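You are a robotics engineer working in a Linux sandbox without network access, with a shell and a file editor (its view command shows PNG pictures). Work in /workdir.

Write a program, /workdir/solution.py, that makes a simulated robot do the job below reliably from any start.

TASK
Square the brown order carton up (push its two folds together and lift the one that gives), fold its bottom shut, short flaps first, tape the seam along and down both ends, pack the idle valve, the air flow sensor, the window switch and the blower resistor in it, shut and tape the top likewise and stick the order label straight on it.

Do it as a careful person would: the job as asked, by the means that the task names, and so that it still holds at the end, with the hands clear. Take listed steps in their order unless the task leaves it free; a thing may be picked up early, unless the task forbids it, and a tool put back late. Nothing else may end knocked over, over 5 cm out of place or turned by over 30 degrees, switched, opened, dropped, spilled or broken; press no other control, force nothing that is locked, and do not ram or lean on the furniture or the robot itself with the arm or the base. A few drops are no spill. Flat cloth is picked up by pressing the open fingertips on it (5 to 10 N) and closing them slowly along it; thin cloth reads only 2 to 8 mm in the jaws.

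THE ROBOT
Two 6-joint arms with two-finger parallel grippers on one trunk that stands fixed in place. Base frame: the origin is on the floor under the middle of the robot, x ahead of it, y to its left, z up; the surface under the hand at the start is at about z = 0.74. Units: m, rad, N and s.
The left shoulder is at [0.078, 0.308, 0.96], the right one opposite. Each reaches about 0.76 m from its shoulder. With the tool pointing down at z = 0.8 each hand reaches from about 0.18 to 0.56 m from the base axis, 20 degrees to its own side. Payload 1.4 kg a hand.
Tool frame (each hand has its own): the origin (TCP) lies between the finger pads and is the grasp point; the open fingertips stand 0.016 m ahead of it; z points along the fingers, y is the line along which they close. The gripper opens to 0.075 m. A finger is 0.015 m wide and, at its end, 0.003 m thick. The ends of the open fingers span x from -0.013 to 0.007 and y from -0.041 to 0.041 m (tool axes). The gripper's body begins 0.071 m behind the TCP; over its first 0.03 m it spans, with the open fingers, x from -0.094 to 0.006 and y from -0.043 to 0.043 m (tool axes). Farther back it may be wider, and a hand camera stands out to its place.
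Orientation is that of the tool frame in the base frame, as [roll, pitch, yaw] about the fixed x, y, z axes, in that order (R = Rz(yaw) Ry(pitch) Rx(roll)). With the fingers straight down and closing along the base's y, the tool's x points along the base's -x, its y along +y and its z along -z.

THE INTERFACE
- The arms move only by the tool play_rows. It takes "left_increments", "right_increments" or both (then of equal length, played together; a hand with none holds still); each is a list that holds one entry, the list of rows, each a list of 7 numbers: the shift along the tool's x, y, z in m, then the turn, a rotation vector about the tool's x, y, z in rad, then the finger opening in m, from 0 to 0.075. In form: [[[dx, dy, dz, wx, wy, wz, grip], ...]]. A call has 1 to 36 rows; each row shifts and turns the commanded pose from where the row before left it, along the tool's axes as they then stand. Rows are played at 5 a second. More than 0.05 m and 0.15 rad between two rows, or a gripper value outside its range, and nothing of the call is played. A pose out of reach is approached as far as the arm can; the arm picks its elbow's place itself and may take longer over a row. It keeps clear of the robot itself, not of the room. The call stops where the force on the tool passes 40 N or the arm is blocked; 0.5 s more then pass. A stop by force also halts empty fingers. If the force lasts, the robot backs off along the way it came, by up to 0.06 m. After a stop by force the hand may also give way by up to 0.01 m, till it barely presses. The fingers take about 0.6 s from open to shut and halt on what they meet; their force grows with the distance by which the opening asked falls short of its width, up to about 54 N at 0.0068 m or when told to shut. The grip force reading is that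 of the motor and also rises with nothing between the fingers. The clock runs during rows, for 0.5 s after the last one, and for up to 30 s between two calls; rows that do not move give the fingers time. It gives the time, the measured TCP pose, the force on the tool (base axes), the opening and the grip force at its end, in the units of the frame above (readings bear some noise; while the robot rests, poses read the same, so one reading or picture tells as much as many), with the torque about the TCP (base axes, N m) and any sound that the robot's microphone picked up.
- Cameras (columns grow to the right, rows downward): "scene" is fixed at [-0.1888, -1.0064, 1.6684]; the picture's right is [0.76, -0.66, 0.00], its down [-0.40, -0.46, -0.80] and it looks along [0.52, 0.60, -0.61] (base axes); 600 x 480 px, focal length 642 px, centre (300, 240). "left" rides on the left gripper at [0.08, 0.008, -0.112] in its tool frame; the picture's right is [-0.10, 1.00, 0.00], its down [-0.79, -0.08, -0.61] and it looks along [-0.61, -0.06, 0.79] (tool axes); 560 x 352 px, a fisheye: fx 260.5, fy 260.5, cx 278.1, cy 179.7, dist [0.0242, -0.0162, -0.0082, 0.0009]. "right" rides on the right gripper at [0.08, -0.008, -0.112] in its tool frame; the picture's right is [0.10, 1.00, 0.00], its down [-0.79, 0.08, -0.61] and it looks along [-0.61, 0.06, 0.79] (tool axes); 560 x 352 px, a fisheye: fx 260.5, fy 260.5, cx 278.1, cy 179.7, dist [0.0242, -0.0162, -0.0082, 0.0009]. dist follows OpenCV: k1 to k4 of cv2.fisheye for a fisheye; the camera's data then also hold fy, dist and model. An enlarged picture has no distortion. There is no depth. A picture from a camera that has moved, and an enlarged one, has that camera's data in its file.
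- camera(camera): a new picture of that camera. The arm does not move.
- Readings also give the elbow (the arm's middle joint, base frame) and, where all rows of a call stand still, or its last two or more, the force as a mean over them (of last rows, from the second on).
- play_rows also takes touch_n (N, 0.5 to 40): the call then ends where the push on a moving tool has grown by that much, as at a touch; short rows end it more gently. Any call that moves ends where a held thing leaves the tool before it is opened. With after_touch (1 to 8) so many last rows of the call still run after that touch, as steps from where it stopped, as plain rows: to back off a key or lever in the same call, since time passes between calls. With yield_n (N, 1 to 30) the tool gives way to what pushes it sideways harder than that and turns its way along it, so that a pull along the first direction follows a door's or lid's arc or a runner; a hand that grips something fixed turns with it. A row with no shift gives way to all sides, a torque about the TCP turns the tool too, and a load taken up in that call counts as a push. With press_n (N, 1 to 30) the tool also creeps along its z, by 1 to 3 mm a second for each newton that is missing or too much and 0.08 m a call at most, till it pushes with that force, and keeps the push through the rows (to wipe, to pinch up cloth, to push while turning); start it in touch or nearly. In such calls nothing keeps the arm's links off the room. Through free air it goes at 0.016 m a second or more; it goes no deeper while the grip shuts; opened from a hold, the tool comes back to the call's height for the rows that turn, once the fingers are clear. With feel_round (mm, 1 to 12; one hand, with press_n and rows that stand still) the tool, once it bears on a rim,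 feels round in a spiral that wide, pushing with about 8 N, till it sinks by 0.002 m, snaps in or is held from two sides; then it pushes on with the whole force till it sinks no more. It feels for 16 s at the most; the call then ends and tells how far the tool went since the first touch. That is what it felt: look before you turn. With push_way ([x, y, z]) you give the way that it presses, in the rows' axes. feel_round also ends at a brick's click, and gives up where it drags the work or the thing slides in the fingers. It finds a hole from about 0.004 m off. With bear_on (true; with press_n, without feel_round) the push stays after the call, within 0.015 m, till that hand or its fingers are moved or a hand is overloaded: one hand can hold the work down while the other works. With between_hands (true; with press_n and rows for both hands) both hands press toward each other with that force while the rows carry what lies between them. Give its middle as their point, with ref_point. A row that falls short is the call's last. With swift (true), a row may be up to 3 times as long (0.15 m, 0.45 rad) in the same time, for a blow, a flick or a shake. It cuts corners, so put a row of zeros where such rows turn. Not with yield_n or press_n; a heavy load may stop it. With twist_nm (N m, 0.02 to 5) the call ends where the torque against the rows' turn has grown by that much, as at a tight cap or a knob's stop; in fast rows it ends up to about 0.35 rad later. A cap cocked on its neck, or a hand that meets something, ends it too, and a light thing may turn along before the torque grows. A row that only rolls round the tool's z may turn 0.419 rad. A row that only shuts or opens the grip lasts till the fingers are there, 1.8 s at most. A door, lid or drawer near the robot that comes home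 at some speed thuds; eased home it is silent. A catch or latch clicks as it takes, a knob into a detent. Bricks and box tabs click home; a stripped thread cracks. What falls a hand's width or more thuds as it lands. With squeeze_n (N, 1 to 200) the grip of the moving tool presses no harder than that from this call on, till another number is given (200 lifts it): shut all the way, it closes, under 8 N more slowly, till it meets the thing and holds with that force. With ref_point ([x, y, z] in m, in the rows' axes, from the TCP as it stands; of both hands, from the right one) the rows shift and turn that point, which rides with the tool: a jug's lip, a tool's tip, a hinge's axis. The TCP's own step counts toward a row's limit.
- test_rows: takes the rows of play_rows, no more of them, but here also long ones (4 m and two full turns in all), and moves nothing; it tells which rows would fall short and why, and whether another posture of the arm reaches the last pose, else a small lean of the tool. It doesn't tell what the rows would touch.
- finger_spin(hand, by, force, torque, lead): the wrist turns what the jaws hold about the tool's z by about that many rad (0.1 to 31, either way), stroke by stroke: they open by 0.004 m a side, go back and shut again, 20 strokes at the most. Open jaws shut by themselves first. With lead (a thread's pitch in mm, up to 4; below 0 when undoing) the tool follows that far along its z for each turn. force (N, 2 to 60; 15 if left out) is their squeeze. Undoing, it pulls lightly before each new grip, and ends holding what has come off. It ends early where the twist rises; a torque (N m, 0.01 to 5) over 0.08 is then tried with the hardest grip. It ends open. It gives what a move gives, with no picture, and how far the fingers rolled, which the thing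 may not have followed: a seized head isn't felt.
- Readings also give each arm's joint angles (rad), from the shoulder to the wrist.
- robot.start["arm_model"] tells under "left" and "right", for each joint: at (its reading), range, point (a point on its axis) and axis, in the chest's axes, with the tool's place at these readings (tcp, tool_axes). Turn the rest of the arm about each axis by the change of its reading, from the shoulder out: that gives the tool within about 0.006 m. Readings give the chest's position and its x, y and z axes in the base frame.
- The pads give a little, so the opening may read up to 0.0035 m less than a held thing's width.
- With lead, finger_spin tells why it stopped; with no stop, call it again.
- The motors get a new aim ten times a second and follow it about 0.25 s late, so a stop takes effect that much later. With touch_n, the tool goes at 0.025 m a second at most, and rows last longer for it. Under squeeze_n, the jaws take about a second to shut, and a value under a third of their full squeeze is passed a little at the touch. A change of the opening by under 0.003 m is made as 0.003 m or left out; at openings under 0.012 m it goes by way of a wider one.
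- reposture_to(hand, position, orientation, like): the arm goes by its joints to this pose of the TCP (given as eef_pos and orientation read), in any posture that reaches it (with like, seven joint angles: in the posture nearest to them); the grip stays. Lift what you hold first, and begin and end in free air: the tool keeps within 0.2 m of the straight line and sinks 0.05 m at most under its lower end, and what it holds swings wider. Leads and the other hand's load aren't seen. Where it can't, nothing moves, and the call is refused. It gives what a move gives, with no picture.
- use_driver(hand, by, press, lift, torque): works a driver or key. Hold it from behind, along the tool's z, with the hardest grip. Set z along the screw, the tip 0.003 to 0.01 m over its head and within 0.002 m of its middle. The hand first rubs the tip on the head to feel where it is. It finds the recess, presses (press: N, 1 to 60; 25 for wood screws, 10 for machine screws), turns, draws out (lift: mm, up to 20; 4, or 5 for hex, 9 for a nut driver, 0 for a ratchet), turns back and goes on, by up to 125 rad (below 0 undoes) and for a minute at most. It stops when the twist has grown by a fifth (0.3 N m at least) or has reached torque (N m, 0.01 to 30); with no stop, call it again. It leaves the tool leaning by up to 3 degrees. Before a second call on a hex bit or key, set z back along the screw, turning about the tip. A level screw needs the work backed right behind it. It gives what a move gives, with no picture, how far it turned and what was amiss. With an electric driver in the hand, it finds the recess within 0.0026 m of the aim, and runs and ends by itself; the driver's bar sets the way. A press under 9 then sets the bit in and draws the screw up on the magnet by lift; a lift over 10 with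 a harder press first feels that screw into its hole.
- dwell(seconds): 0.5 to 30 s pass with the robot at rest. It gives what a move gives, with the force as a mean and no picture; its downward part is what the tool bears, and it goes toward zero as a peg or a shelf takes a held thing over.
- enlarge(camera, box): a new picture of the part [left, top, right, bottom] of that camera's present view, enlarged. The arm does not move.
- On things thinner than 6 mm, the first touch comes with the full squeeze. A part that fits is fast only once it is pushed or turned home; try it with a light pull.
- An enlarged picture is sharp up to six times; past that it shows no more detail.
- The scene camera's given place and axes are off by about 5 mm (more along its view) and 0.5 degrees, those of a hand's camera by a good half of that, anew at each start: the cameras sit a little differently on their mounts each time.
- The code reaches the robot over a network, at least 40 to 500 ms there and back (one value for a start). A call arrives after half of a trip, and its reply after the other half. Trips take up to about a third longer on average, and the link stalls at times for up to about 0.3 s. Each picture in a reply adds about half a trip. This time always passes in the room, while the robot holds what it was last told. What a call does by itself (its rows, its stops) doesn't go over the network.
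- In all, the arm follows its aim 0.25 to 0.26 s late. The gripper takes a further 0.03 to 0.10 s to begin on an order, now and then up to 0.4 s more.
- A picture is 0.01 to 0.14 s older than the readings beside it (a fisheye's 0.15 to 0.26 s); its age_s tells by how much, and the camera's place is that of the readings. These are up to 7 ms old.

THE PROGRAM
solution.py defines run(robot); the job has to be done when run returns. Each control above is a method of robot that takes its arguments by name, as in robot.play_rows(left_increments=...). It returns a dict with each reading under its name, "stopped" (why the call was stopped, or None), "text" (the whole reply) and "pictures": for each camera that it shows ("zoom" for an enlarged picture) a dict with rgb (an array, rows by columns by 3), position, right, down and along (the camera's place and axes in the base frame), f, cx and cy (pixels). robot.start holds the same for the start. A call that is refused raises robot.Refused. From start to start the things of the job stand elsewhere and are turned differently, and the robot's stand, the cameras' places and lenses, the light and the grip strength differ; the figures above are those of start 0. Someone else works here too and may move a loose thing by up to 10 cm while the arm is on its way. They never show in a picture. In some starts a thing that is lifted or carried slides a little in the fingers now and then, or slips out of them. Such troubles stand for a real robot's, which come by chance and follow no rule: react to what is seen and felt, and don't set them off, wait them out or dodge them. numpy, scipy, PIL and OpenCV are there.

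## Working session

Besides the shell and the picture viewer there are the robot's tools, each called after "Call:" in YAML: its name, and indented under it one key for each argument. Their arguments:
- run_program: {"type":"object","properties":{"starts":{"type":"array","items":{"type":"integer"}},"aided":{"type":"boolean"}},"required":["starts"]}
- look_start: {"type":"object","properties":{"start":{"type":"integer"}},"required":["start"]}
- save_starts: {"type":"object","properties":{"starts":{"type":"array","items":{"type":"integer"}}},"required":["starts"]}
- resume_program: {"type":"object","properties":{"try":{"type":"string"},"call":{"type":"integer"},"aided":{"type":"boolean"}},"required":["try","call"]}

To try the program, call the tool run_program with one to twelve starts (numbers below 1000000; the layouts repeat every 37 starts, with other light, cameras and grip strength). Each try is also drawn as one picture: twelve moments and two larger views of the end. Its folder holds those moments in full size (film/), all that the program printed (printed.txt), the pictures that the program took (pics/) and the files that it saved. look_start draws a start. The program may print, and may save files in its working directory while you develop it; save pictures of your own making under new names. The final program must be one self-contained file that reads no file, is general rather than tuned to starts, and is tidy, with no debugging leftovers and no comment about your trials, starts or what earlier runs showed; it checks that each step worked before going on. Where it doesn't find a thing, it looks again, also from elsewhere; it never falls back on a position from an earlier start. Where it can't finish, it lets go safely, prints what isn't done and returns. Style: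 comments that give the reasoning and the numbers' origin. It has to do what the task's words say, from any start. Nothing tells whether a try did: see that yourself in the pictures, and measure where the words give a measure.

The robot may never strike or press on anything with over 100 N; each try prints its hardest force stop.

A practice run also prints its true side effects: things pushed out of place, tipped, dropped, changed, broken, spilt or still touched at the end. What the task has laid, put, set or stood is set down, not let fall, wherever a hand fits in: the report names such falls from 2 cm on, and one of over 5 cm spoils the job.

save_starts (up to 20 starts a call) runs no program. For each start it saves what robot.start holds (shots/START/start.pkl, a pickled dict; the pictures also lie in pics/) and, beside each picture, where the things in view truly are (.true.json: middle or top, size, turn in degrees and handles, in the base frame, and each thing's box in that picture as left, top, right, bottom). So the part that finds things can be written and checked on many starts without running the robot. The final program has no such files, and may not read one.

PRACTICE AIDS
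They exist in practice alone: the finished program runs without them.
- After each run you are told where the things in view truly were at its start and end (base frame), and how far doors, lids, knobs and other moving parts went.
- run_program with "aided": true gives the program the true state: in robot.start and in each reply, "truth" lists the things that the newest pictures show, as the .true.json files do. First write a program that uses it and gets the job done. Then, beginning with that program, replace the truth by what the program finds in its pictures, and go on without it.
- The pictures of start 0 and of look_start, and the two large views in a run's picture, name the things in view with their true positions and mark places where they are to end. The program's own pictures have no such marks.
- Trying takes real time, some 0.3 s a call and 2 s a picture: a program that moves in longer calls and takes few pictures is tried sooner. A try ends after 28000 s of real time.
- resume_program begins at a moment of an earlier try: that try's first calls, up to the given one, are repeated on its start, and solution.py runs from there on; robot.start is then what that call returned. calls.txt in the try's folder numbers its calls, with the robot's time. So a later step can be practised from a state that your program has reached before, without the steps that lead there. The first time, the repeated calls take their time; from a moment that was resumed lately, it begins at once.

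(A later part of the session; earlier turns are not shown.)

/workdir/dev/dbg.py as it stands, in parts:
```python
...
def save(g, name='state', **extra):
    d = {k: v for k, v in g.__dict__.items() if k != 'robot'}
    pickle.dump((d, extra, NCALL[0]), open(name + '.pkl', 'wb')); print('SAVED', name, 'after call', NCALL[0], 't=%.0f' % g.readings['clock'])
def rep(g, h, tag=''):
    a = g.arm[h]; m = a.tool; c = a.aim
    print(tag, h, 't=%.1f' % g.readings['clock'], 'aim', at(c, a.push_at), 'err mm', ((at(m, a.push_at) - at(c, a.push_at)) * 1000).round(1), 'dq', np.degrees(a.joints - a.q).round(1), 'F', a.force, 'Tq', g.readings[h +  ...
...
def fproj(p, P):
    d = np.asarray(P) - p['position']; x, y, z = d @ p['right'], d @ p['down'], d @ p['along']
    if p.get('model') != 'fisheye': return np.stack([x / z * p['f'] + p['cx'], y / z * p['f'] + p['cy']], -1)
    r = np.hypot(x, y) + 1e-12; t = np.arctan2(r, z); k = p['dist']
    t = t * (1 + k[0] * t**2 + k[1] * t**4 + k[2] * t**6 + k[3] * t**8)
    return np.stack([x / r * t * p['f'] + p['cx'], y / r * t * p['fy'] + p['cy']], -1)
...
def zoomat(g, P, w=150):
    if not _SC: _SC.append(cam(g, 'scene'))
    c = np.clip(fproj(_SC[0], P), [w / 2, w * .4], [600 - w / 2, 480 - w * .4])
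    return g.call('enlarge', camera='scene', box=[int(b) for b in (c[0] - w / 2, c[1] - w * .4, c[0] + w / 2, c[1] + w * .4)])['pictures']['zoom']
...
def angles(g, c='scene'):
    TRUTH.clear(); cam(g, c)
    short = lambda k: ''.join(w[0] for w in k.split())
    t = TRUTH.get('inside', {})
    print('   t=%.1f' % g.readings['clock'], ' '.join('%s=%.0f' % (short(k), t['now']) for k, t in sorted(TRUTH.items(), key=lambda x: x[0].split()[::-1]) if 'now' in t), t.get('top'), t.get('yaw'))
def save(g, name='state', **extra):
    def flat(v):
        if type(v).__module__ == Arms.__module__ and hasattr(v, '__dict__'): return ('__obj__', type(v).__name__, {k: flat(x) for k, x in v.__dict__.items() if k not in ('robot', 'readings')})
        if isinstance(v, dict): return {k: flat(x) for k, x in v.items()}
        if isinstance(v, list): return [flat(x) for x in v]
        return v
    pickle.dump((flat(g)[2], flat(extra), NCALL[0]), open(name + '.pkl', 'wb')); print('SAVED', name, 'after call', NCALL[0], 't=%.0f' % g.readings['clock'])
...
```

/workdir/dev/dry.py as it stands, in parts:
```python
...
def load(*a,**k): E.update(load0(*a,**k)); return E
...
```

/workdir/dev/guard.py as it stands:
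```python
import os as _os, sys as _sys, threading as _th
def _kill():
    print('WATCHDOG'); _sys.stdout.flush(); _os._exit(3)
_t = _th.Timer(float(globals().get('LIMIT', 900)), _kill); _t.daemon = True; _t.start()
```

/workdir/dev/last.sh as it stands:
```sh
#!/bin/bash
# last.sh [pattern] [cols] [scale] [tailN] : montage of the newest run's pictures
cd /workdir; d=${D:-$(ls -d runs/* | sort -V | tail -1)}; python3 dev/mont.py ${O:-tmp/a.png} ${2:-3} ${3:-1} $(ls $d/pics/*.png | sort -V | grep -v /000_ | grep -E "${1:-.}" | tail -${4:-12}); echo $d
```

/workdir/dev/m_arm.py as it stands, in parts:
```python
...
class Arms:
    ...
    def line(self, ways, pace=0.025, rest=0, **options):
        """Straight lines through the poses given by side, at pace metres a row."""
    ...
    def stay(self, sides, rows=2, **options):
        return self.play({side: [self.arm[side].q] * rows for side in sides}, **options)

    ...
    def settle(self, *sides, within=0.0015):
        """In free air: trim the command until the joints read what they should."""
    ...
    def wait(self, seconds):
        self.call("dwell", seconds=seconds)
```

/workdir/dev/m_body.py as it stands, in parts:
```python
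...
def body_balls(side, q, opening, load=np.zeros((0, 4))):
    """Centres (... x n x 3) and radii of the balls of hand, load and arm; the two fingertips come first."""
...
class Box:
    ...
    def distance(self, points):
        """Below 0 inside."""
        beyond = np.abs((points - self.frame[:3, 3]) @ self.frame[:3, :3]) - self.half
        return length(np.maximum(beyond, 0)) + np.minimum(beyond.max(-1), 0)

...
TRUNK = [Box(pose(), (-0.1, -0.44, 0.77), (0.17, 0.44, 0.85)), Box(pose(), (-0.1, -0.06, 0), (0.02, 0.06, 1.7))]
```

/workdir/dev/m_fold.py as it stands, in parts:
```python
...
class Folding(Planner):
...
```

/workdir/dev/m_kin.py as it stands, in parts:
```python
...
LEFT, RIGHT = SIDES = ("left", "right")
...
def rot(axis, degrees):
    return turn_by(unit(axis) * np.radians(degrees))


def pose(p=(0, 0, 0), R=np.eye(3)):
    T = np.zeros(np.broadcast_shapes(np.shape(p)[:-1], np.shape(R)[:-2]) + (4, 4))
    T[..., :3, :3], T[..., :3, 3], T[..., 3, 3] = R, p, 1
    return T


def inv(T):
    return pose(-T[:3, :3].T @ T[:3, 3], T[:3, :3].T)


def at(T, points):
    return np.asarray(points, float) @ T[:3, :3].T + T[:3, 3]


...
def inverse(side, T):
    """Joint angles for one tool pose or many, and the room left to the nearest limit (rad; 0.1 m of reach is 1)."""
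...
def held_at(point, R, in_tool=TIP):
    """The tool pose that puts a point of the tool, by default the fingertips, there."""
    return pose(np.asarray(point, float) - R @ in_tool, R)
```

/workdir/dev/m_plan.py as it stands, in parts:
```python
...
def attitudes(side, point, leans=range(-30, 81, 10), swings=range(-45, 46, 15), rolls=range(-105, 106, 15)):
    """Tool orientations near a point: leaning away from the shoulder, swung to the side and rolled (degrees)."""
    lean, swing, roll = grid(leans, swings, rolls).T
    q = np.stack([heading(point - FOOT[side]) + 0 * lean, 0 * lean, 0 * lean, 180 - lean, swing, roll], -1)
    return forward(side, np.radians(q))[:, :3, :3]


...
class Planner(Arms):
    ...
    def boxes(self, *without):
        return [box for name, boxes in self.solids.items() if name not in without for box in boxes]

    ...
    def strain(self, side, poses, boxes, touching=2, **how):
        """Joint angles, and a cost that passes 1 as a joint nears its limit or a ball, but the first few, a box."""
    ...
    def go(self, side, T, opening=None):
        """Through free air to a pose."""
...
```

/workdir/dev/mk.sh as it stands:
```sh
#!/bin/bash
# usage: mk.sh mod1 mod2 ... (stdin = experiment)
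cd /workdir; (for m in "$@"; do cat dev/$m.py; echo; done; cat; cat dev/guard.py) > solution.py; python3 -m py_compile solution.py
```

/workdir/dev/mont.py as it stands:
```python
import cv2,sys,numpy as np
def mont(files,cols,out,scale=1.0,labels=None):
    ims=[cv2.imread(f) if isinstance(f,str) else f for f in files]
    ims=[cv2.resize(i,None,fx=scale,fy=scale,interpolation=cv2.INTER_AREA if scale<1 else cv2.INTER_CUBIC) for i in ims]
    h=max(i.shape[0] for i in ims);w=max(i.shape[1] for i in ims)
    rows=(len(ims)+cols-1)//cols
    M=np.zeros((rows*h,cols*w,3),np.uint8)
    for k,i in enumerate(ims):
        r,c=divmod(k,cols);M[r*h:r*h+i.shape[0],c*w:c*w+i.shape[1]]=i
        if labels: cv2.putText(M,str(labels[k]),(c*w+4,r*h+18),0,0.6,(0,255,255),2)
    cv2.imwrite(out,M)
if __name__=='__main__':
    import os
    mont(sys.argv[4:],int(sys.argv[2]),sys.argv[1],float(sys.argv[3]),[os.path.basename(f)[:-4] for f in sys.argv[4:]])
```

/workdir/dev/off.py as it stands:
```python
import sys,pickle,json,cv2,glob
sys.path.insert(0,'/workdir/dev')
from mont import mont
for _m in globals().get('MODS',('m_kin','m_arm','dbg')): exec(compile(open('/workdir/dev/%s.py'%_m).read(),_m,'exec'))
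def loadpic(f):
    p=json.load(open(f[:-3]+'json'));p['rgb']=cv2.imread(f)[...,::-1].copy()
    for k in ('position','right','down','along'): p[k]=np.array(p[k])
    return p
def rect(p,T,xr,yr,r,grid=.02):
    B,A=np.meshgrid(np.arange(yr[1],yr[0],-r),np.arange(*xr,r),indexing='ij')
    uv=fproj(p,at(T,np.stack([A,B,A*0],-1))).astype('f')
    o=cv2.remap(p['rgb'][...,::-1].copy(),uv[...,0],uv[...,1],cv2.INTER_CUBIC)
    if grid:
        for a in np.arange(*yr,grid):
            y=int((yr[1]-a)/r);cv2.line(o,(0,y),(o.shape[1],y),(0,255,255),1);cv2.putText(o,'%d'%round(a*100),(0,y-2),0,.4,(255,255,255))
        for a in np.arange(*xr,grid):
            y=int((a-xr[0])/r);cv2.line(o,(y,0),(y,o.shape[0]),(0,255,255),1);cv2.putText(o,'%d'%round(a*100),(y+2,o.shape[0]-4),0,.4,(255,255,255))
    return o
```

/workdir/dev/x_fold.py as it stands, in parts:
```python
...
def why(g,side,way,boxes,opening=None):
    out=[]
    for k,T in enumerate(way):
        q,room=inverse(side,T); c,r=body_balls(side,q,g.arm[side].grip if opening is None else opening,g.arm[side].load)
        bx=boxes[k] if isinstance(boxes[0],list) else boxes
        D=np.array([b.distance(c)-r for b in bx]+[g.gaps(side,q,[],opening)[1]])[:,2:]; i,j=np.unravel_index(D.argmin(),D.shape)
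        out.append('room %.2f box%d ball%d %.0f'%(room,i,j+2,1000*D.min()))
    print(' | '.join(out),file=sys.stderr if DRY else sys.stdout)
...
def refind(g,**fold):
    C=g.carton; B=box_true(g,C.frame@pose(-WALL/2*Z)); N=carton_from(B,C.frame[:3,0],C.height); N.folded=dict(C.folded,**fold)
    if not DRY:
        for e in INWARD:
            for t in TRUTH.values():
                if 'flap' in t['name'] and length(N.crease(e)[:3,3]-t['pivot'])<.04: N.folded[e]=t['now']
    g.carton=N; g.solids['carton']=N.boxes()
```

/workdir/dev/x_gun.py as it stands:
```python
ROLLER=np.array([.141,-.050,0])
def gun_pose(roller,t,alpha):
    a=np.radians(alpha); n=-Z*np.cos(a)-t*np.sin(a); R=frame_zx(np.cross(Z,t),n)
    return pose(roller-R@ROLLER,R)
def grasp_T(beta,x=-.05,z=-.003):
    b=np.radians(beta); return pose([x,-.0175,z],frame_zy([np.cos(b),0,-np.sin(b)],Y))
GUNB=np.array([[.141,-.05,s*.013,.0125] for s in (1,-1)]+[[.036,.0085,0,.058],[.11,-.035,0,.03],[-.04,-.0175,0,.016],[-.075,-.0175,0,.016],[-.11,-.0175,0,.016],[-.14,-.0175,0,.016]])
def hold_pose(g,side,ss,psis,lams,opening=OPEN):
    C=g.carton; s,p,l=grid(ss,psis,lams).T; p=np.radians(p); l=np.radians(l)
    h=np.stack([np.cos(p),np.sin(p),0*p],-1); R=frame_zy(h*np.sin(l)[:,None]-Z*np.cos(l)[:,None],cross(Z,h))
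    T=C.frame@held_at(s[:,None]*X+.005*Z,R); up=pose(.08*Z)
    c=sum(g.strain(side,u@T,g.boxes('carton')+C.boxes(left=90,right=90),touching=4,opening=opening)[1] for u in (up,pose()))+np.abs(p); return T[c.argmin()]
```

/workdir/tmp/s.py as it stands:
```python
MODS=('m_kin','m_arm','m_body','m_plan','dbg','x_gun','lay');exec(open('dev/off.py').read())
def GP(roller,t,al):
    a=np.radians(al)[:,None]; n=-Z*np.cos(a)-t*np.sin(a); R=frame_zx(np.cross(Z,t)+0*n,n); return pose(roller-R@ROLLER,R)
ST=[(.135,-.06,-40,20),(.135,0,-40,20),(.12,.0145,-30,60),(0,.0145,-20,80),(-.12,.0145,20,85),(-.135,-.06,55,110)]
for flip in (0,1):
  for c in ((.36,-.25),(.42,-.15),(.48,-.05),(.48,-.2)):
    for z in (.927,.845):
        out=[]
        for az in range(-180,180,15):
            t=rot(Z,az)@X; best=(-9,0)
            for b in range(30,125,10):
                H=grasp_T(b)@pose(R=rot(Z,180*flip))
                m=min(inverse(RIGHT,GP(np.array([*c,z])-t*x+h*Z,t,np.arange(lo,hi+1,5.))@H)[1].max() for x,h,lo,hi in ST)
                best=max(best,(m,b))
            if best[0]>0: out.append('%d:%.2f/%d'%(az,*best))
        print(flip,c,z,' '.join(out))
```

Call:
resume_program:
  try: "037_start12"
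  call: 241
  aided: true

```text
start 12: the program ran to its end; ended at 348 s after 30 calls; force stops 0; side effects: wj carton back bottom is still touched; wj carton front bottom is still touched; wj tape gun is still touched; picture: runs/041_start12/film.png
truly, at the start (base frame, m): idle valve middle [0.483, 0.214, 0.759], turned 80.0 degrees; brown order carton inside top [0.418, 0.004, 0.829], turned -80.0 degrees; air flow sensor middle [0.234, 0.353, 0.754], turned 81.0 degrees; window switch middle [0.346, 0.389, 0.756], turned 45.0 degrees; blower resistor middle [0.275, 0.27, 0.756], turned 174.0 degrees; order label middle [0.566, 0.279, 0.816], turned -80.0 degrees; brown order carton front bottom flap middle [0.37, -0.005, 0.743], turned to 0.0 degrees (shut 90.0, open 0.0); brown order carton left bottom flap middle [0.367, 0.03, 0.749], turned to 0.0 degrees (shut 90.0, open 0.0); brown order carton back bottom flap middle [0.4, -0.172, 0.752], turned to 0.0 degrees (shut 90.0, open 0.0); brown order carton left wall middle [0.456, 0.046, 0.749], turned to 2.0 degrees (shut 90.0, open 0.0); brown order carton right bottom flap middle [0.41, -0.206, 0.746], turned to -0.0 degrees (shut 90.0, open 0.0); brown order carton back wall middle [0.492, -0.155, 0.752], turned to 178.0 degrees (shut 90.0, open 0.0); brown order carton right wall middle [0.498, -0.19, 0.746], turned to 2.0 degrees (shut 90.0, open 0.0); brown order carton left top flap middle [0.544, 0.062, 0.749], turned to 0.0 degrees (shut 90.0, open 0.0); brown order carton front top flap middle [0.554, 0.028, 0.743], turned to 0.0 degrees (shut 90.0, open 0.0); label feeder middle [0.592, 0.284, 0.778], turned -80.0 degrees
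truly, at the end (base frame, m): brown order carton middle [0.388, -0.054, 0.877], turned -177.0 degrees; idle valve middle [0.483, 0.223, 0.759], turned 93.0 degrees; brown order carton inside top [0.393, -0.141, 0.922], turned -177.0 degrees; air flow sensor middle [0.234, 0.353, 0.754], turned 81.0 degrees; window switch middle [0.346, 0.389, 0.756], turned 45.0 degrees; blower resistor middle [0.275, 0.27, 0.756], turned 174.0 degrees; order label middle [0.566, 0.28, 0.816], turned -80.0 degrees; brown order carton right bottom flap middle [0.312, -0.147, 0.924], turned to 90.1 degrees (shut 90.0, open 0.0); red tape gun middle [0.398, -0.136, 1.094], turned 16.0 degrees; brown order carton right wall middle [0.269, -0.148, 0.877], turned to 88.5 degrees (shut 90.0, open 0.0); brown order carton front bottom flap middle [0.39, -0.098, 0.928], turned to 90.3 degrees (shut 90.0, open 0.0); brown order carton back bottom flap middle [0.391, -0.185, 0.928], turned to 90.3 degrees (shut 90.0, open 0.0); brown order carton back wall middle [0.393, -0.228, 0.877], turned to 91.5 degrees (shut 90.0, open 0.0); brown order carton left bottom flap middle [0.469, -0.136, 0.924], turned to 90.4 degrees (shut 90.0, open 0.0); brown order carton right top flap middle [0.269, -0.148, 0.787], turned to -0.0 degrees (shut 90.0, open 0.0); brown order carton front top flap middle [0.388, -0.056, 0.783], turned to 1.5 degrees (shut 90.0, open 0.0)
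truly, parts that move: brown order carton front bottom flap turns from 90 (shut) to 0 (open) degrees: 0 at the start, 0 to 90.3 on the way, 90.3 at the end; brown order carton left bottom flap turns from 90 (shut) to 0 (open) degrees: 0 at the start, 0 to 90.4 on the way, 90.4 at the end; brown order carton back bottom flap turns from 90 (shut) to 0 (open) degrees: 0 at the start, 0 to 90.3 on the way, 90.3 at the end; brown order carton left wall turns from 90 (shut) to 0 (open) degrees: 2 at the start, 2 to 88.5 on the way, 88.5 at the end; brown order carton right bottom flap turns from 90 (shut) to 0 (open) degrees: -0 at the start, -0 to 90.1 on the way, 90.1 at the end; brown order carton back wall turns from 90 (shut) to 0 (open) degrees: 178 at the start, 91.5 to 178 on the way, 91.5 at the end; brown order carton right wall turns from 90 (shut) to 0 (open) degrees: 2 at the start, 2 to 88.5 on the way, 88.5 at the end; brown order carton left top flap turns from 90 (shut) to 0 (open) degrees: 0 at the start, 0 to 0 on the way, 0 at the end
 right t=327.5 aim [ 0.5002 -0.1362  0.9457] err mm [-0.9  2.9 -1.6] dq [ 0.1 -0.2  1.  -1.   0.4  0.2] F [ 7.3 -1.2  1.1] Tq [-0.04, 0.1, -0.06] gap 0.0218 57.6
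   t=327.5 bbf=90 fbf=90 lbf=90 rbf=90 ftf=2 rtf=-0 bw=92 rw=88 [0.393, -0.141, 0.922] -177.0
   >> [248] heard: rip
 right t=329.6 aim [ 0.5002 -0.1362  0.9457] err mm [-0.9  2.  -2.8] dq [ 0.1 -0.4  1.5 -1.4  0.2  0.3] F [1.8 1.  2.1] Tq [0.05, -0.07, -0.06] gap 0.0218 58.3
   t=329.6 bbf=90 fbf=90 lbf=90 rbf=90 ftf=2 rtf=-0 bw=92 rw=88 [0.393, -0.141, 0.922] -177.0
   >> [251] heard: rip, rip
 right t=332.8 aim [ 0.4603 -0.1381  0.9437] err mm [-18.5   8.6  -2.1] dq [ 0.5 -0.7  1.   1.7  1.2  1.1] F [ 4.2 -1.4  5.6] Tq [-0.19, -0.44, -0.05] gap 0.0218 58.3
   t=332.8 bbf=90 fbf=90 lbf=90 rbf=90 ftf=2 rtf=-0 bw=92 rw=88 [0.393, -0.141, 0.922] -177.0
   >> [254] heard: rip
 right t=334.8 aim [ 0.4303 -0.1395  0.9437] err mm [-23.7  11.4  -2.2] dq [ 0.4 -0.6  1.   2.4  2.   1.7] F [ 4.3 -0.5  5.1] Tq [-0.11, -0.46, -0.09] gap 0.0218 57.9
   t=334.8 bbf=90 fbf=90 lbf=90 rbf=90 ftf=2 rtf=-0 bw=92 rw=88 [0.393, -0.141, 0.922] -177.0
SAVED laid after call 256 t=335
 right t=336.6 aim [ 0.4153 -0.1402  0.9577] err mm [-17.4   6.8  -7.5] dq [ 0.2 -0.3  1.7  0.7  1.2  2. ] F [ 2.8 -0.4 -7.6] Tq [-0.1, -0.05, -0.02] gap 0.0218 58.4
   t=336.6 bbf=90 fbf=90 lbf=90 rbf=90 ftf=2 rtf=-0 bw=92 rw=88 [0.393, -0.141, 0.922] -177.0
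 right t=338.4 aim [ 0.4003 -0.1409  0.9777] err mm [-12.3   2.6  -4.2] dq [-0.1 -0.8  1.4  0.3  0.6  2.1] F [ 2.2  0.3 -8.3] Tq [-0.12, -0.04, -0.1] gap 0.0218 58.2
   t=338.4 bbf=90 fbf=90 lbf=90 rbf=90 ftf=2 rtf=-0 bw=92 rw=88 [0.393, -0.141, 0.922] -177.0
 right t=342.0 aim [ 0.4003 -0.1409  0.9777] err mm [-32.2   9.4   2.5] dq [ 0.4 -0.7  1.1  3.7  1.6  2.7] F [-5.6 -0.1 -8.6] Tq [0.05, 0.05, 0.02] gap 0.0218 57.6
   t=342.0 bbf=90 fbf=90 lbf=90 rbf=90 ftf=2 rtf=-0 bw=92 rw=88 [0.393, -0.141, 0.922] -177.0
 right t=344.1 aim [ 0.4003 -0.1409  1.0077] err mm [-31.2   7.6  -3.3] dq [ 0.4 -0.7  1.5  3.2  1.   2.8] F [ 0.1 -0.9 -6. ] Tq [-0.15, 0.14, -0.06] gap 0.0218 58.2
   t=344.1 bbf=90 fbf=90 lbf=90 rbf=90 ftf=2 rtf=-0 bw=92 rw=88 [0.393, -0.141, 0.922] -177.0
 right t=347.3 aim [ 0.3903 -0.1414  0.9497] err mm [-31.1   9.4   3.2] dq [ 0.4 -0.7  1.4  3.2  1.6  2.9] F [-1.  -1.  -2.3] Tq [0.03, 0.1, 0.03] gap 0.0218 58.1
   t=347.3 bbf=90 fbf=90 lbf=90 rbf=90 ftf=2 rtf=-0 bw=92 rw=88 [0.393, -0.141, 0.922] -177.0
```

```bash
cd /workdir && dev/last.sh 'zoom' 3 0.7 9
```

```text
runs/041_start12
```

View /workdir/tmp/a.png

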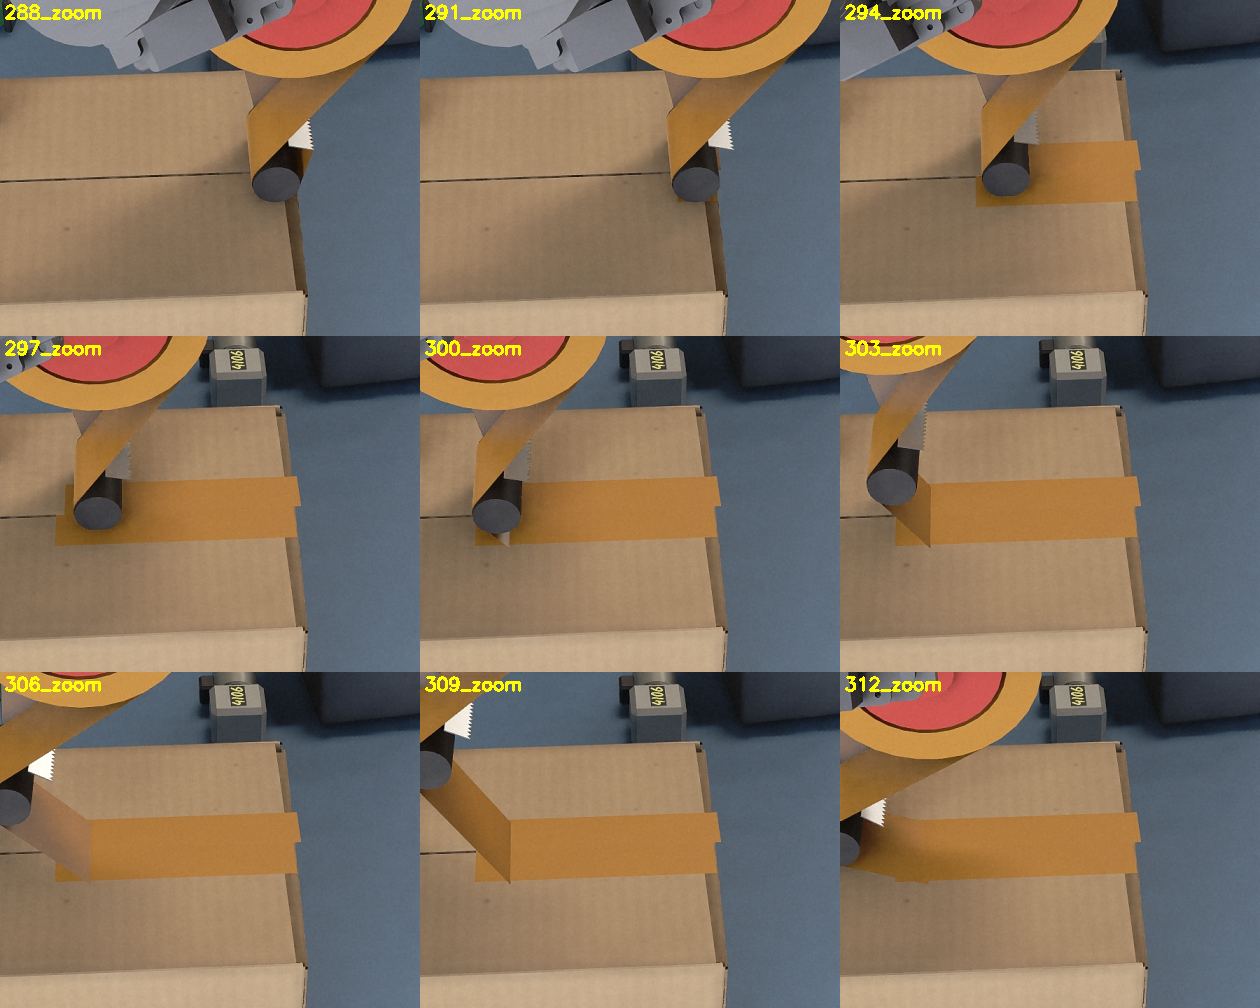

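```bash
cd /workdir && cat > tmp/run.py <<'E'
def run(robot):
    g=Folding(robot); e=load(g,'041_start12','laid'); R=g.arm['right']; L=g.arm['left']; H=e['H']
    C=g.carton; ev=C.frame[:3,0]
    P=lambda x,y,z,a: gun_pose(at(C.frame,(x,y,z)),-ev,a)@H
    def look(x,y,z):
        rep(g,RIGHT); zoomat(g,at(C.frame,(x,y,z)),250)
    g.line({RIGHT:P(.03,0,.04,30)},pace=.008,push={RIGHT:0*Z})
    for p in ((.02,-.07,.04,30),(.02,-.14,.04,30),(.02,-.14,-.01,25),(.02,-.14,-.06,25),(.07,-.14,-.06,20),(.07,-.2,-.06,20),(.07,-.3,-.06,20)):
        g.line({RIGHT:P(*p)},pace=.01); look(.04,-.1,0)
    g.line({LEFT:pose(.05*Z)@L.aim},pace=.01,push={LEFT:0*Z}); g.wait(2); angles(g); look(0,0,0)
E
dev/mk.sh m_kin m_arm m_body m_plan m_carton m_fold dbg x_gun x_fold < tmp/run.py; python3 dev/dry.py 2>&1 | tail -3
```

```text
sol.Failed: the right arm cannot reach

line 771 right room -0.00 q [-16.   4.  91.  88.  64.  51.]
```

```bash
cd /workdir && cat > tmp/t.py <<'E'
MODS=('m_kin','m_arm','m_body','m_plan','dbg','x_gun','lay');exec(open('dev/off.py').read())
H=grasp_T(60); F=pose([.3903,-.1414,.9277],rot(Z,2.7))
for p in ((.02,-.14,.04),(.02,-.14,-.06),(.07,-.14,-.06),(.07,-.2,-.06),(.07,-.3,-.06),(.02,-.25,-.1),(.1,.14,-.06),(.1,.14,.04),(.2,0,-.06)):
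    print(p,[(a,round(float(inverse(RIGHT,gun_pose(at(F,p),-F[:3,0],a)@H)[1]),2)) for a in range(0,70,10)])
E
python3 tmp/t.py
```

```text
(0.02, -0.14, 0.04) [(0, -0.98), (10, -0.77), (20, -0.56), (30, -0.45), (40, -0.39), (50, -0.37), (60, -0.4)]
(0.02, -0.14, -0.06) [(0, -0.47), (10, -0.28), (20, -0.15), (30, -0.05), (40, 0.0), (50, 0.02), (60, 0.01)]
(0.07, -0.14, -0.06) [(0, -0.73), (10, -0.37), (20, -0.16), (30, 0.0), (40, 0.12), (50, 0.19), (60, 0.2)]
(0.07, -0.2, -0.06) [(0, -0.83), (10, -0.81), (20, -0.45), (30, -0.29), (40, -0.2), (50, -0.15), (60, -0.15)]
(0.07, -0.3, -0.06) [(0, -0.93), (10, -0.91), (20, -0.92), (30, -0.92), (40, -0.64), (50, -0.55), (60, -0.52)]
(0.02, -0.25, -0.1) [(0, -0.87), (10, -0.6), (20, -0.43), (30, -0.34), (40, -0.28), (50, -0.25), (60, -0.23)]
(0.1, 0.14, -0.06) [(0, 0.02), (10, 0.02), (20, 0.03), (30, 0.06), (40, 0.1), (50, 0.15), (60, 0.22)]
(0.1, 0.14, 0.04) [(0, -0.2), (10, 0.02), (20, 0.03), (30, 0.06), (40, 0.1), (50, 0.15), (60, 0.22)]
(0.2, 0, -0.06) [(0, -0.8), (10, -0.3), (20, 0.22), (30, 0.47), (40, 0.46), (50, 0.45), (60, 0.44)]
```

```bash
cd /workdir && cat > tmp/t.py <<'E'
MODS=('m_kin','m_arm','m_body','m_plan','dbg','x_gun','lay');exec(open('dev/off.py').read())
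H=grasp_T(60)
load=np.c_[at(inv(H),GUNB[:,:3]),GUNB[:,3]]
def clr(T):
    q,room=inverse(RIGHT,T); c,r=body_balls(RIGHT,q,.02,load); return round(float(room),2),int(1000*min((b.distance(c)-r).min() for b in TRUNK))
for cx,cy in ((.44,-.14),(.47,-.14),(.5,-.14),(.47,-.11)):
  F=pose([cx,cy,.9277],rot(Z,2.7))
  for p in ((-.12,0,.016),(-.135,0,-.055)):
    print(cx,cy,p,[(a,*clr(gun_pose(at(F,p),-F[:3,0],a)@H)) for a in range(10,80,10)])
E
python3 tmp/t.py
```

```text
0.44 -0.14 (-0.12, 0, 0.016) [(10, 0.11, 61), (20, 0.25, 61), (30, 0.38, 61), (40, 0.41, 61), (50, 0.36, 61), (60, 0.29, 61), (70, 0.19, 61)]
0.44 -0.14 (-0.135, 0, -0.055) [(10, 0.38, 61), (20, 0.46, 61), (30, 0.44, 61), (40, 0.4, 61), (50, 0.3, 61), (60, 0.16, 61), (70, 0.05, 61)]
0.47 -0.14 (-0.12, 0, 0.016) [(10, 0.12, 61), (20, 0.29, 61), (30, 0.44, 61), (40, 0.41, 61), (50, 0.38, 61), (60, 0.33, 61), (70, 0.21, 61)]
0.47 -0.14 (-0.135, 0, -0.055) [(10, 0.39, 61), (20, 0.46, 61), (30, 0.44, 61), (40, 0.41, 61), (50, 0.31, 61), (60, 0.13, 61), (70, -0.04, 61)]
0.5 -0.14 (-0.12, 0, 0.016) [(10, 0.11, 61), (20, 0.31, 61), (30, 0.45, 61), (40, 0.42, 61), (50, 0.39, 61), (60, 0.35, 61), (70, 0.21, 61)]
0.5 -0.14 (-0.135, 0, -0.055) [(10, 0.39, 61), (20, 0.46, 61), (30, 0.44, 61), (40, 0.42, 61), (50, 0.35, 61), (60, 0.15, 61), (70, -0.07, 61)]
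0.47 -0.11 (-0.12, 0, 0.016) [(10, 0.3, 61), (20, 0.43, 61), (30, 0.43, 61), (40, 0.42, 61), (50, 0.42, 61), (60, 0.32, 61), (70, 0.13, 61)]
0.47 -0.11 (-0.135, 0, -0.055) [(10, 0.44, 61), (20, 0.43, 61), (30, 0.42, 61), (40, 0.42, 61), (50, 0.22, 61), (60, 0.03, 61), (70, -0.14, 56)]
```

```bash
cd /workdir && cat >> dev/x_gun.py <<'E'
def press_pose(g,side,p,opening=0):
    R=attitudes(side,p,range(10,70,5)); T=held_at(p,R)
    c=sum(g.strain(side,u@T,g.boxes(),touching=4,opening=opening)[1] for u in (pose(.03*Z),pose()))+3*(R[:,:,2]@g.carton.frame[:3,1]); return T[c.argmin()]
E
cat > tmp/run.py <<'E'
def run(robot):
    g=Folding(robot); e=load(g,'041_start12','laid'); R=g.arm['right']; L=g.arm['left']; H=e['H']
    C=g.carton; ev=C.frame[:3,0]
    P=lambda x,z,a: gun_pose(at(g.carton.frame,(x,0,z)),-g.carton.frame[:3,0],a)@H
    def look(x,z):
        rep(g,RIGHT); angles(g); zoomat(g,at(g.carton.frame,(x,0,z)),170)
    g.line({RIGHT:P(.04,.035,30)},pace=.008,push={RIGHT:0*Z}); g.stay([LEFT],3,push={LEFT:-10*Z+3*ev})
    g.line({s:pose(.07*ev)@g.arm[s].aim for s in SIDES},pace=.006); g.stay([LEFT],3,push={LEFT:-8*Z})
    g.line({LEFT:pose(.04*Z)@L.aim},pace=.005,push={LEFT:0*Z}); g.wait(1); g.carton.frame=pose(.07*ev)@C.frame; refind(g); look(0,0)
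    T=press_pose(g,LEFT,at(g.carton.frame,(-.03,.068,.002))); why(g,LEFT,[T],g.boxes(),0)
    g.go(LEFT,pose(.02*Z)@T,0); g.line({LEFT:T},pace=.005); g.stay([LEFT],5,push={LEFT:-18*Z})
    g.line({RIGHT:P(.0,.035,30)},pace=.008); g.settle(RIGHT); save(g,'side',H=H)
    g.line({RIGHT:P(.0,.0145,30)},pace=.004); rep(g,RIGHT)
    for k,f in enumerate((0,1,2,3,4,5)):
        g.line({RIGHT:P(-.02*k-.02,.0145,30+3*k)},pace=.005,push={RIGHT:-f*Z}); rep(g,RIGHT,f)
    look(-.1,0); save(g,'corner',H=H)
    g.line({RIGHT:[P(-.133,.012,50),P(-.136,0,55)]},pace=.004,push={RIGHT:1*ev}); look(-.12,0)
    g.line({RIGHT:P(-.135,-.015,55)},pace=.003,push={RIGHT:4*ev}); look(-.12,0)
    g.line({RIGHT:P(-.135,-.055,55)},pace=.004); look(-.12,-.02); save(g,'down',H=H)
    for a in (45,35,25,10):
        g.line({RIGHT:P(-.135-(45-a)*.0007,-.055,a)},pace=.01); look(-.12,-.02)
E
dev/mk.sh m_kin m_arm m_body m_plan m_carton m_fold dbg x_gun x_fold < tmp/run.py; python3 dev/dry.py 2>&1 | tail -3
```

```text
room 0.51 box9 ball3 5
dry ok
```

Call:
resume_program:
  try: "041_start12"
  call: 256
  aided: true

```text
start 12: the program crashed; ended at 370 s after 27 calls; force stops 0; side effects: wj carton front bottom is still touched; wj tape gun is still touched; picture: runs/042_start12/film.png
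truly, at the start (base frame, m): idle valve middle [0.483, 0.214, 0.759], turned 80.0 degrees; brown order carton inside top [0.418, 0.004, 0.829], turned -80.0 degrees; air flow sensor middle [0.234, 0.353, 0.754], turned 81.0 degrees; window switch middle [0.346, 0.389, 0.756], turned 45.0 degrees; blower resistor middle [0.275, 0.27, 0.756], turned 174.0 degrees; order label middle [0.566, 0.279, 0.816], turned -80.0 degrees; brown order carton front bottom flap middle [0.37, -0.005, 0.743], turned to 0.0 degrees (shut 90.0, open 0.0); brown order carton left bottom flap middle [0.367, 0.03, 0.749], turned to 0.0 degrees (shut 90.0, open 0.0); brown order carton back bottom flap middle [0.4, -0.172, 0.752], turned to 0.0 degrees (shut 90.0, open 0.0); brown order carton left wall middle [0.456, 0.046, 0.749], turned to 2.0 degrees (shut 90.0, open 0.0); brown order carton right bottom flap middle [0.41, -0.206, 0.746], turned to -0.0 degrees (shut 90.0, open 0.0); brown order carton back wall middle [0.492, -0.155, 0.752], turned to 178.0 degrees (shut 90.0, open 0.0); brown order carton right wall middle [0.498, -0.19, 0.746], turned to 2.0 degrees (shut 90.0, open 0.0); brown order carton left top flap middle [0.544, 0.062, 0.749], turned to 0.0 degrees (shut 90.0, open 0.0); brown order carton front top flap middle [0.554, 0.028, 0.743], turned to 0.0 degrees (shut 90.0, open 0.0); label feeder middle [0.592, 0.284, 0.778], turned -80.0 degrees
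truly, at the end (base frame, m): brown order carton middle [0.386, -0.052, 0.877], turned -177.0 degrees; idle valve middle [0.483, 0.223, 0.759], turned 93.0 degrees; brown order carton inside top [0.391, -0.138, 0.922], turned -177.0 degrees; air flow sensor middle [0.234, 0.353, 0.754], turned 81.0 degrees; window switch middle [0.346, 0.389, 0.756], turned 45.0 degrees; blower resistor middle [0.275, 0.27, 0.756], turned 174.0 degrees; order label middle [0.566, 0.28, 0.816], turned -80.0 degrees; brown order carton front bottom flap middle [0.389, -0.095, 0.928], turned to 90.3 degrees (shut 90.0, open 0.0); red tape gun middle [0.204, -0.148, 1.073], turned 0.0 degrees; brown order carton right bottom flap middle [0.31, -0.143, 0.924], turned to 90.0 degrees (shut 90.0, open 0.0); brown order carton back bottom flap middle [0.389, -0.182, 0.928], turned to 90.2 degrees (shut 90.0, open 0.0); brown order carton left bottom flap middle [0.467, -0.133, 0.924], turned to 90.0 degrees (shut 90.0, open 0.0); brown order carton right wall middle [0.267, -0.145, 0.877], turned to 88.5 degrees (shut 90.0, open 0.0); brown order carton front top flap middle [0.387, -0.053, 0.783], turned to 1.5 degrees (shut 90.0, open 0.0); brown order carton left wall middle [0.51, -0.132, 0.877], turned to 88.5 degrees (shut 90.0, open 0.0); brown order carton back wall middle [0.391, -0.225, 0.877], turned to 91.5 degrees (shut 90.0, open 0.0)
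truly, parts that move: brown order carton front bottom flap turns from 90 (shut) to 0 (open) degrees: 0 at the start, 0 to 90.3 on the way, 90.3 at the end; brown order carton left bottom flap turns from 90 (shut) to 0 (open) degrees: 0 at the start, 0 to 90.4 on the way, 90 at the end; brown order carton back bottom flap turns from 90 (shut) to 0 (open) degrees: 0 at the start, 0 to 90.3 on the way, 90.2 at the end; brown order carton left wall turns from 90 (shut) to 0 (open) degrees: 2 at the start, 2 to 88.5 on the way, 88.5 at the end; brown order carton right bottom flap turns from 90 (shut) to 0 (open) degrees: -0 at the start, -0 to 90.1 on the way, 90 at the end; brown order carton back wall turns from 90 (shut) to 0 (open) degrees: 178 at the start, 91.5 to 178 on the way, 91.5 at the end; brown order carton right wall turns from 90 (shut) to 0 (open) degrees: 2 at the start, 2 to 88.5 on the way, 88.5 at the end; brown order carton left top flap turns from 90 (shut) to 0 (open) degrees: 0 at the start, 0 to 1.2 on the way, 1.1 at the end
     box [ 0.3889 -0.1392  0.8774] x [-1.   -0.04  0.  ] yaw -177.6 z [-0.  0. -1.] n 11 res 2.8
 right t=345.6 aim [ 0.5002 -0.1362  0.9627] err mm [-6.1  9.   2.8] dq [ 0.1 -1.1  2.  -1.5  2.   0.9] F [-6.4  0.6 -8.3] Tq [0.08, 0.1, 0.07] gap 0.0218 57.8
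   t=345.6 bbf=90 fbf=90 lbf=90 rbf=90 btf=0 ftf=2 ltf=1 rtf=-0 bw=92 lw=88 rw=88 [0.391, -0.139, 0.922] -177.0
room 0.79 box9 ball2 6
SAVED side after call 274 t=358
   >> [275] heard: rip
 right t=359.8 aim [ 0.3889 -0.1392  0.9424] err mm [ 5.  -2.1  1. ] dq [-0.1 -0.1  0.1 -1.  -0.3  0.1] F [ 3.1 -1.6 -0.6] Tq [0.02, 0.27, -0.01] gap 0.0218 58.0
0 right t=361.2 aim [ 0.3689 -0.14    0.9424] err mm [ 4.  -1.5  0.5] dq [-0.   0.1 -0.1 -0.6 -0.3 -0.2] F [ 3.5  0.1 -0.6] Tq [0.07, 0.17, -0.05] gap 0.0218 58.4
1 right t=363.0 aim [ 0.3489 -0.1408  0.9424] err mm [ 7.9 -4.3  0.4] dq [-0.1  0.3 -0.2 -0.8 -0.8 -1. ] F [ 3.2 -0.1  0. ] Tq [-0.05, 0.22, -0.08] gap 0.0218 58.2
2 right t=364.8 aim [ 0.3289 -0.1417  0.9424] err mm [ 6.2 -5.9 -0.5] dq [-0.  -0.3  0.1 -1.  -1.3 -0. ] F [2.4 0.3 1.6] Tq [-0.07, -0.03, -0.14] gap 0.0218 58.1
3 right t=366.6 aim [ 0.3089 -0.1425  0.9424] err mm [ 5.1 -5.8 -0.7] dq [ 0.2 -0.8  0.4 -1.2 -1.6  0.3] F [1.7 0.  2. ] Tq [-0.04, -0.1, -0.06] gap 0.0218 57.7
4 right t=368.4 aim [ 0.2889 -0.1433  0.9424] err mm [ 3.9 -6.5 -2.9] dq [ 0.5 -0.8  0.4 -1.3 -2.   1. ] F [1.3 1.2 2.5] Tq [-0.04, -0.19, -0.06] gap 0.0218 58.2
   >> [281] heard: snap, rip
5 right t=370.2 aim [ 0.269  -0.1442  0.9424] err mm [ 6.3 -7.2 -2.7] dq [ 0.4 -0.5  0.4 -1.9 -1.9  0.8] F [1.6 0.6 3.3] Tq [0.0, -0.37, -0.07] gap 0.0218 58.1
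 right t=370.2 aim [ 0.269  -0.1442  0.9424] err mm [ 6.3 -7.2 -2.7] dq [ 0.4 -0.5  0.4 -1.9 -1.9  0.8] F [1.6 0.6 3.3] Tq [0.0, -0.37, -0.07] gap 0.0218 58.1
   t=370.2 bbf=90 fbf=90 lbf=90 rbf=90 ftf=2 bw=92 lw=88 rw=88 [0.391, -0.138, 0.922] -177.0
SAVED corner after call 283 t=370
Traceback (most recent call last):
  File "solution.py", line 782, in run
    g.line({RIGHT:[P(-.133,.012,50),P(-.136,0,55)]},pace=.004,push={RIGHT:1*ev}); look(-.12,0)
    ~~~~~~^^^^^^^^^^^^^^^^^^^^^^^^^^^^^^^^^^^^^^^^^^^^^^^^^^^^^^^^^^^^^^^^^^^^^^
  File "solution.py", line 292, in line
    raise Failed("the %s arm cannot reach" % side)
<run_path>.Failed: the right arm cannot reach
```

```bash
cd /workdir && dev/last.sh 'zoom' 3 0.7 9; head -22 runs/042*/printed.txt | cut -c1-170
```

```text
runs/042_start12
   >> [259] heard: snap
   t=345.6 bbf=90 fbf=90 lbf=90 rbf=90 btf=0 ftf=2 ltf=1 rtf=-0 bw=92 lw=88 rw=88
      box [ 0.3889 -0.1392  0.8774] x [-1.   -0.04  0.  ] yaw -177.6 z [-0.  0. -1.] n 11 res 2.8
 right t=345.6 aim [ 0.5002 -0.1362  0.9627] err mm [-6.1  9.   2.8] dq [ 0.1 -1.1  2.  -1.5  2.   0.9] F [-6.4  0.6 -8.3] Tq [0.08, 0.1, 0.07] gap 0.0218 57.8
   t=345.6 bbf=90 fbf=90 lbf=90 rbf=90 btf=0 ftf=2 ltf=1 rtf=-0 bw=92 lw=88 rw=88 [0.391, -0.139, 0.922] -177.0
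room 0.79 box9 ball2 6
SAVED side after call 274 t=358
   >> [275] heard: rip
 right t=359.8 aim [ 0.3889 -0.1392  0.9424] err mm [ 5.  -2.1  1. ] dq [-0.1 -0.1  0.1 -1.  -0.3  0.1] F [ 3.1 -1.6 -0.6] Tq [0.02, 0.27, -0.01] gap 0.0218 58.0
0 right t=361.2 aim [ 0.3689 -0.14    0.9424] err mm [ 4.  -1.5  0.5] dq [-0.   0.1 -0.1 -0.6 -0.3 -0.2] F [ 3.5  0.1 -0.6] Tq [0.07, 0.17, -0.05] gap 0.0218 58.4
1 right t=363.0 aim [ 0.3489 -0.1408  0.9424] err mm [ 7.9 -4.3  0.4] dq [-0.1  0.3 -0.2 -0.8 -0.8 -1. ] F [ 3.2 -0.1  0. ] Tq [-0.05, 0.22, -0.08] gap 0.0218 58.2
2 right t=364.8 aim [ 0.3289 -0.1417  0.9424] err mm [ 6.2 -5.9 -0.5] dq [-0.  -0.3  0.1 -1.  -1.3 -0. ] F [2.4 0.3 1.6] Tq [-0.07, -0.03, -0.14] gap 0.0218 58.1
3 right t=366.6 aim [ 0.3089 -0.1425  0.9424] err mm [ 5.1 -5.8 -0.7] dq [ 0.2 -0.8  0.4 -1.2 -1.6  0.3] F [1.7 0.  2. ] Tq [-0.04, -0.1, -0.06] gap 0.0218 57.7
4 right t=368.4 aim [ 0.2889 -0.1433  0.9424] err mm [ 3.9 -6.5 -2.9] dq [ 0.5 -0.8  0.4 -1.3 -2.   1. ] F [1.3 1.2 2.5] Tq [-0.04, -0.19, -0.06] gap 0.0218 58.2
   >> [281] heard: snap, rip
5 right t=370.2 aim [ 0.269  -0.1442  0.9424] err mm [ 6.3 -7.2 -2.7] dq [ 0.4 -0.5  0.4 -1.9 -1.9  0.8] F [1.6 0.6 3.3] Tq [0.0, -0.37, -0.07] gap 0.0218 58.1
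 right t=370.2 aim [ 0.269  -0.1442  0.9424] err mm [ 6.3 -7.2 -2.7] dq [ 0.4 -0.5  0.4 -1.9 -1.9  0.8] F [1.6 0.6 3.3] Tq [0.0, -0.37, -0.07] gap 0.0218 58.1
   t=370.2 bbf=90 fbf=90 lbf=90 rbf=90 ftf=2 bw=92 lw=88 rw=88 [0.391, -0.138, 0.922] -177.0
SAVED corner after call 283 t=370
Traceback (most recent call last):
```

View /workdir/tmp/a.png

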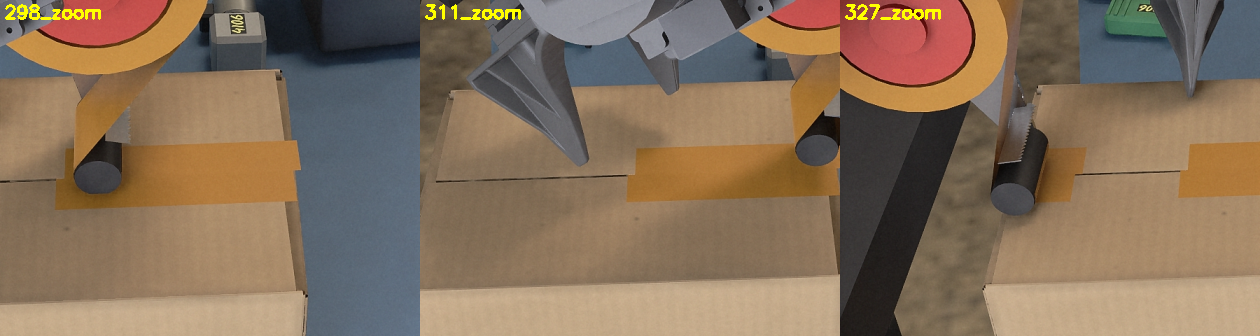

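```bash
cd /workdir && cat > tmp/t.py <<'E'
MODS=('m_kin','m_arm','m_body','m_plan','dbg','x_gun','lay');exec(open('dev/off.py').read())
out=[]
for s in range(37):
    for c in ('scene','right'):
        f='shots/%d/pics/000_%s.png'%(s,c)
        try: th=json.load(open(f[:-3]+'true.json'))['things']
        except Exception as e: continue
        for t in th:
            if 'tape gun' in t['name']:
                p=loadpic(f); G=pose(t['centre'],rot(Z,t['yaw']))
                uv=fproj(p,at(G,[[.15,-.06,0],[.09,.06,0],[0,-.06,0]]))
                if (uv>5).all() and (uv<np.array(p['rgb'].shape[1::-1])-5).all(): out.append((np.linalg.norm(uv[0]-uv[2])*np.linalg.norm(uv[0]-uv[1]),s,c,t['yaw'],p,G))
out.sort(key=lambda o:-o[0]); print([o[1:4] for o in out[:12]])
ims=[rect(p,G@pose(-.025*Z),(-.04,.18),(-.1,.08),.0005) for _,s,c,y,p,G in out[:6]]
cv2.imwrite('tmp/a.png',np.vstack([np.hstack(ims[:3]),np.hstack(ims[3:6])]))
E
python3 tmp/t.py
```

```text
[(24, 'right', -2.0), (28, 'right', -18.0), (28, 'scene', -18.0), (24, 'scene', -2.0)]Traceback (most recent call last):
  File "/workdir/tmp/t.py", line 15, in <module>
    cv2.imwrite('tmp/a.png',np.vstack([np.hstack(ims[:3]),np.hstack(ims[3:6])]))
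                            ~~~~~~~~~^^^^^^^^^^^^^^^^^^^^^^^^^^^^^^^^^^^^^^^^^^
    return _nx.concatenate(arrs, 0, dtype=dtype, casting=casting)
           ~~~~~~~~~~~~~~~^^^^^^^^^^^^^^^^^^^^^^^^^^^^^^^^^^^^^^^
ValueError: all the input array dimensions except for the concatenation axis must match exactly, but along dimension 1, the array at index 0 has size 1320 and the array at index 1 has size 440
```

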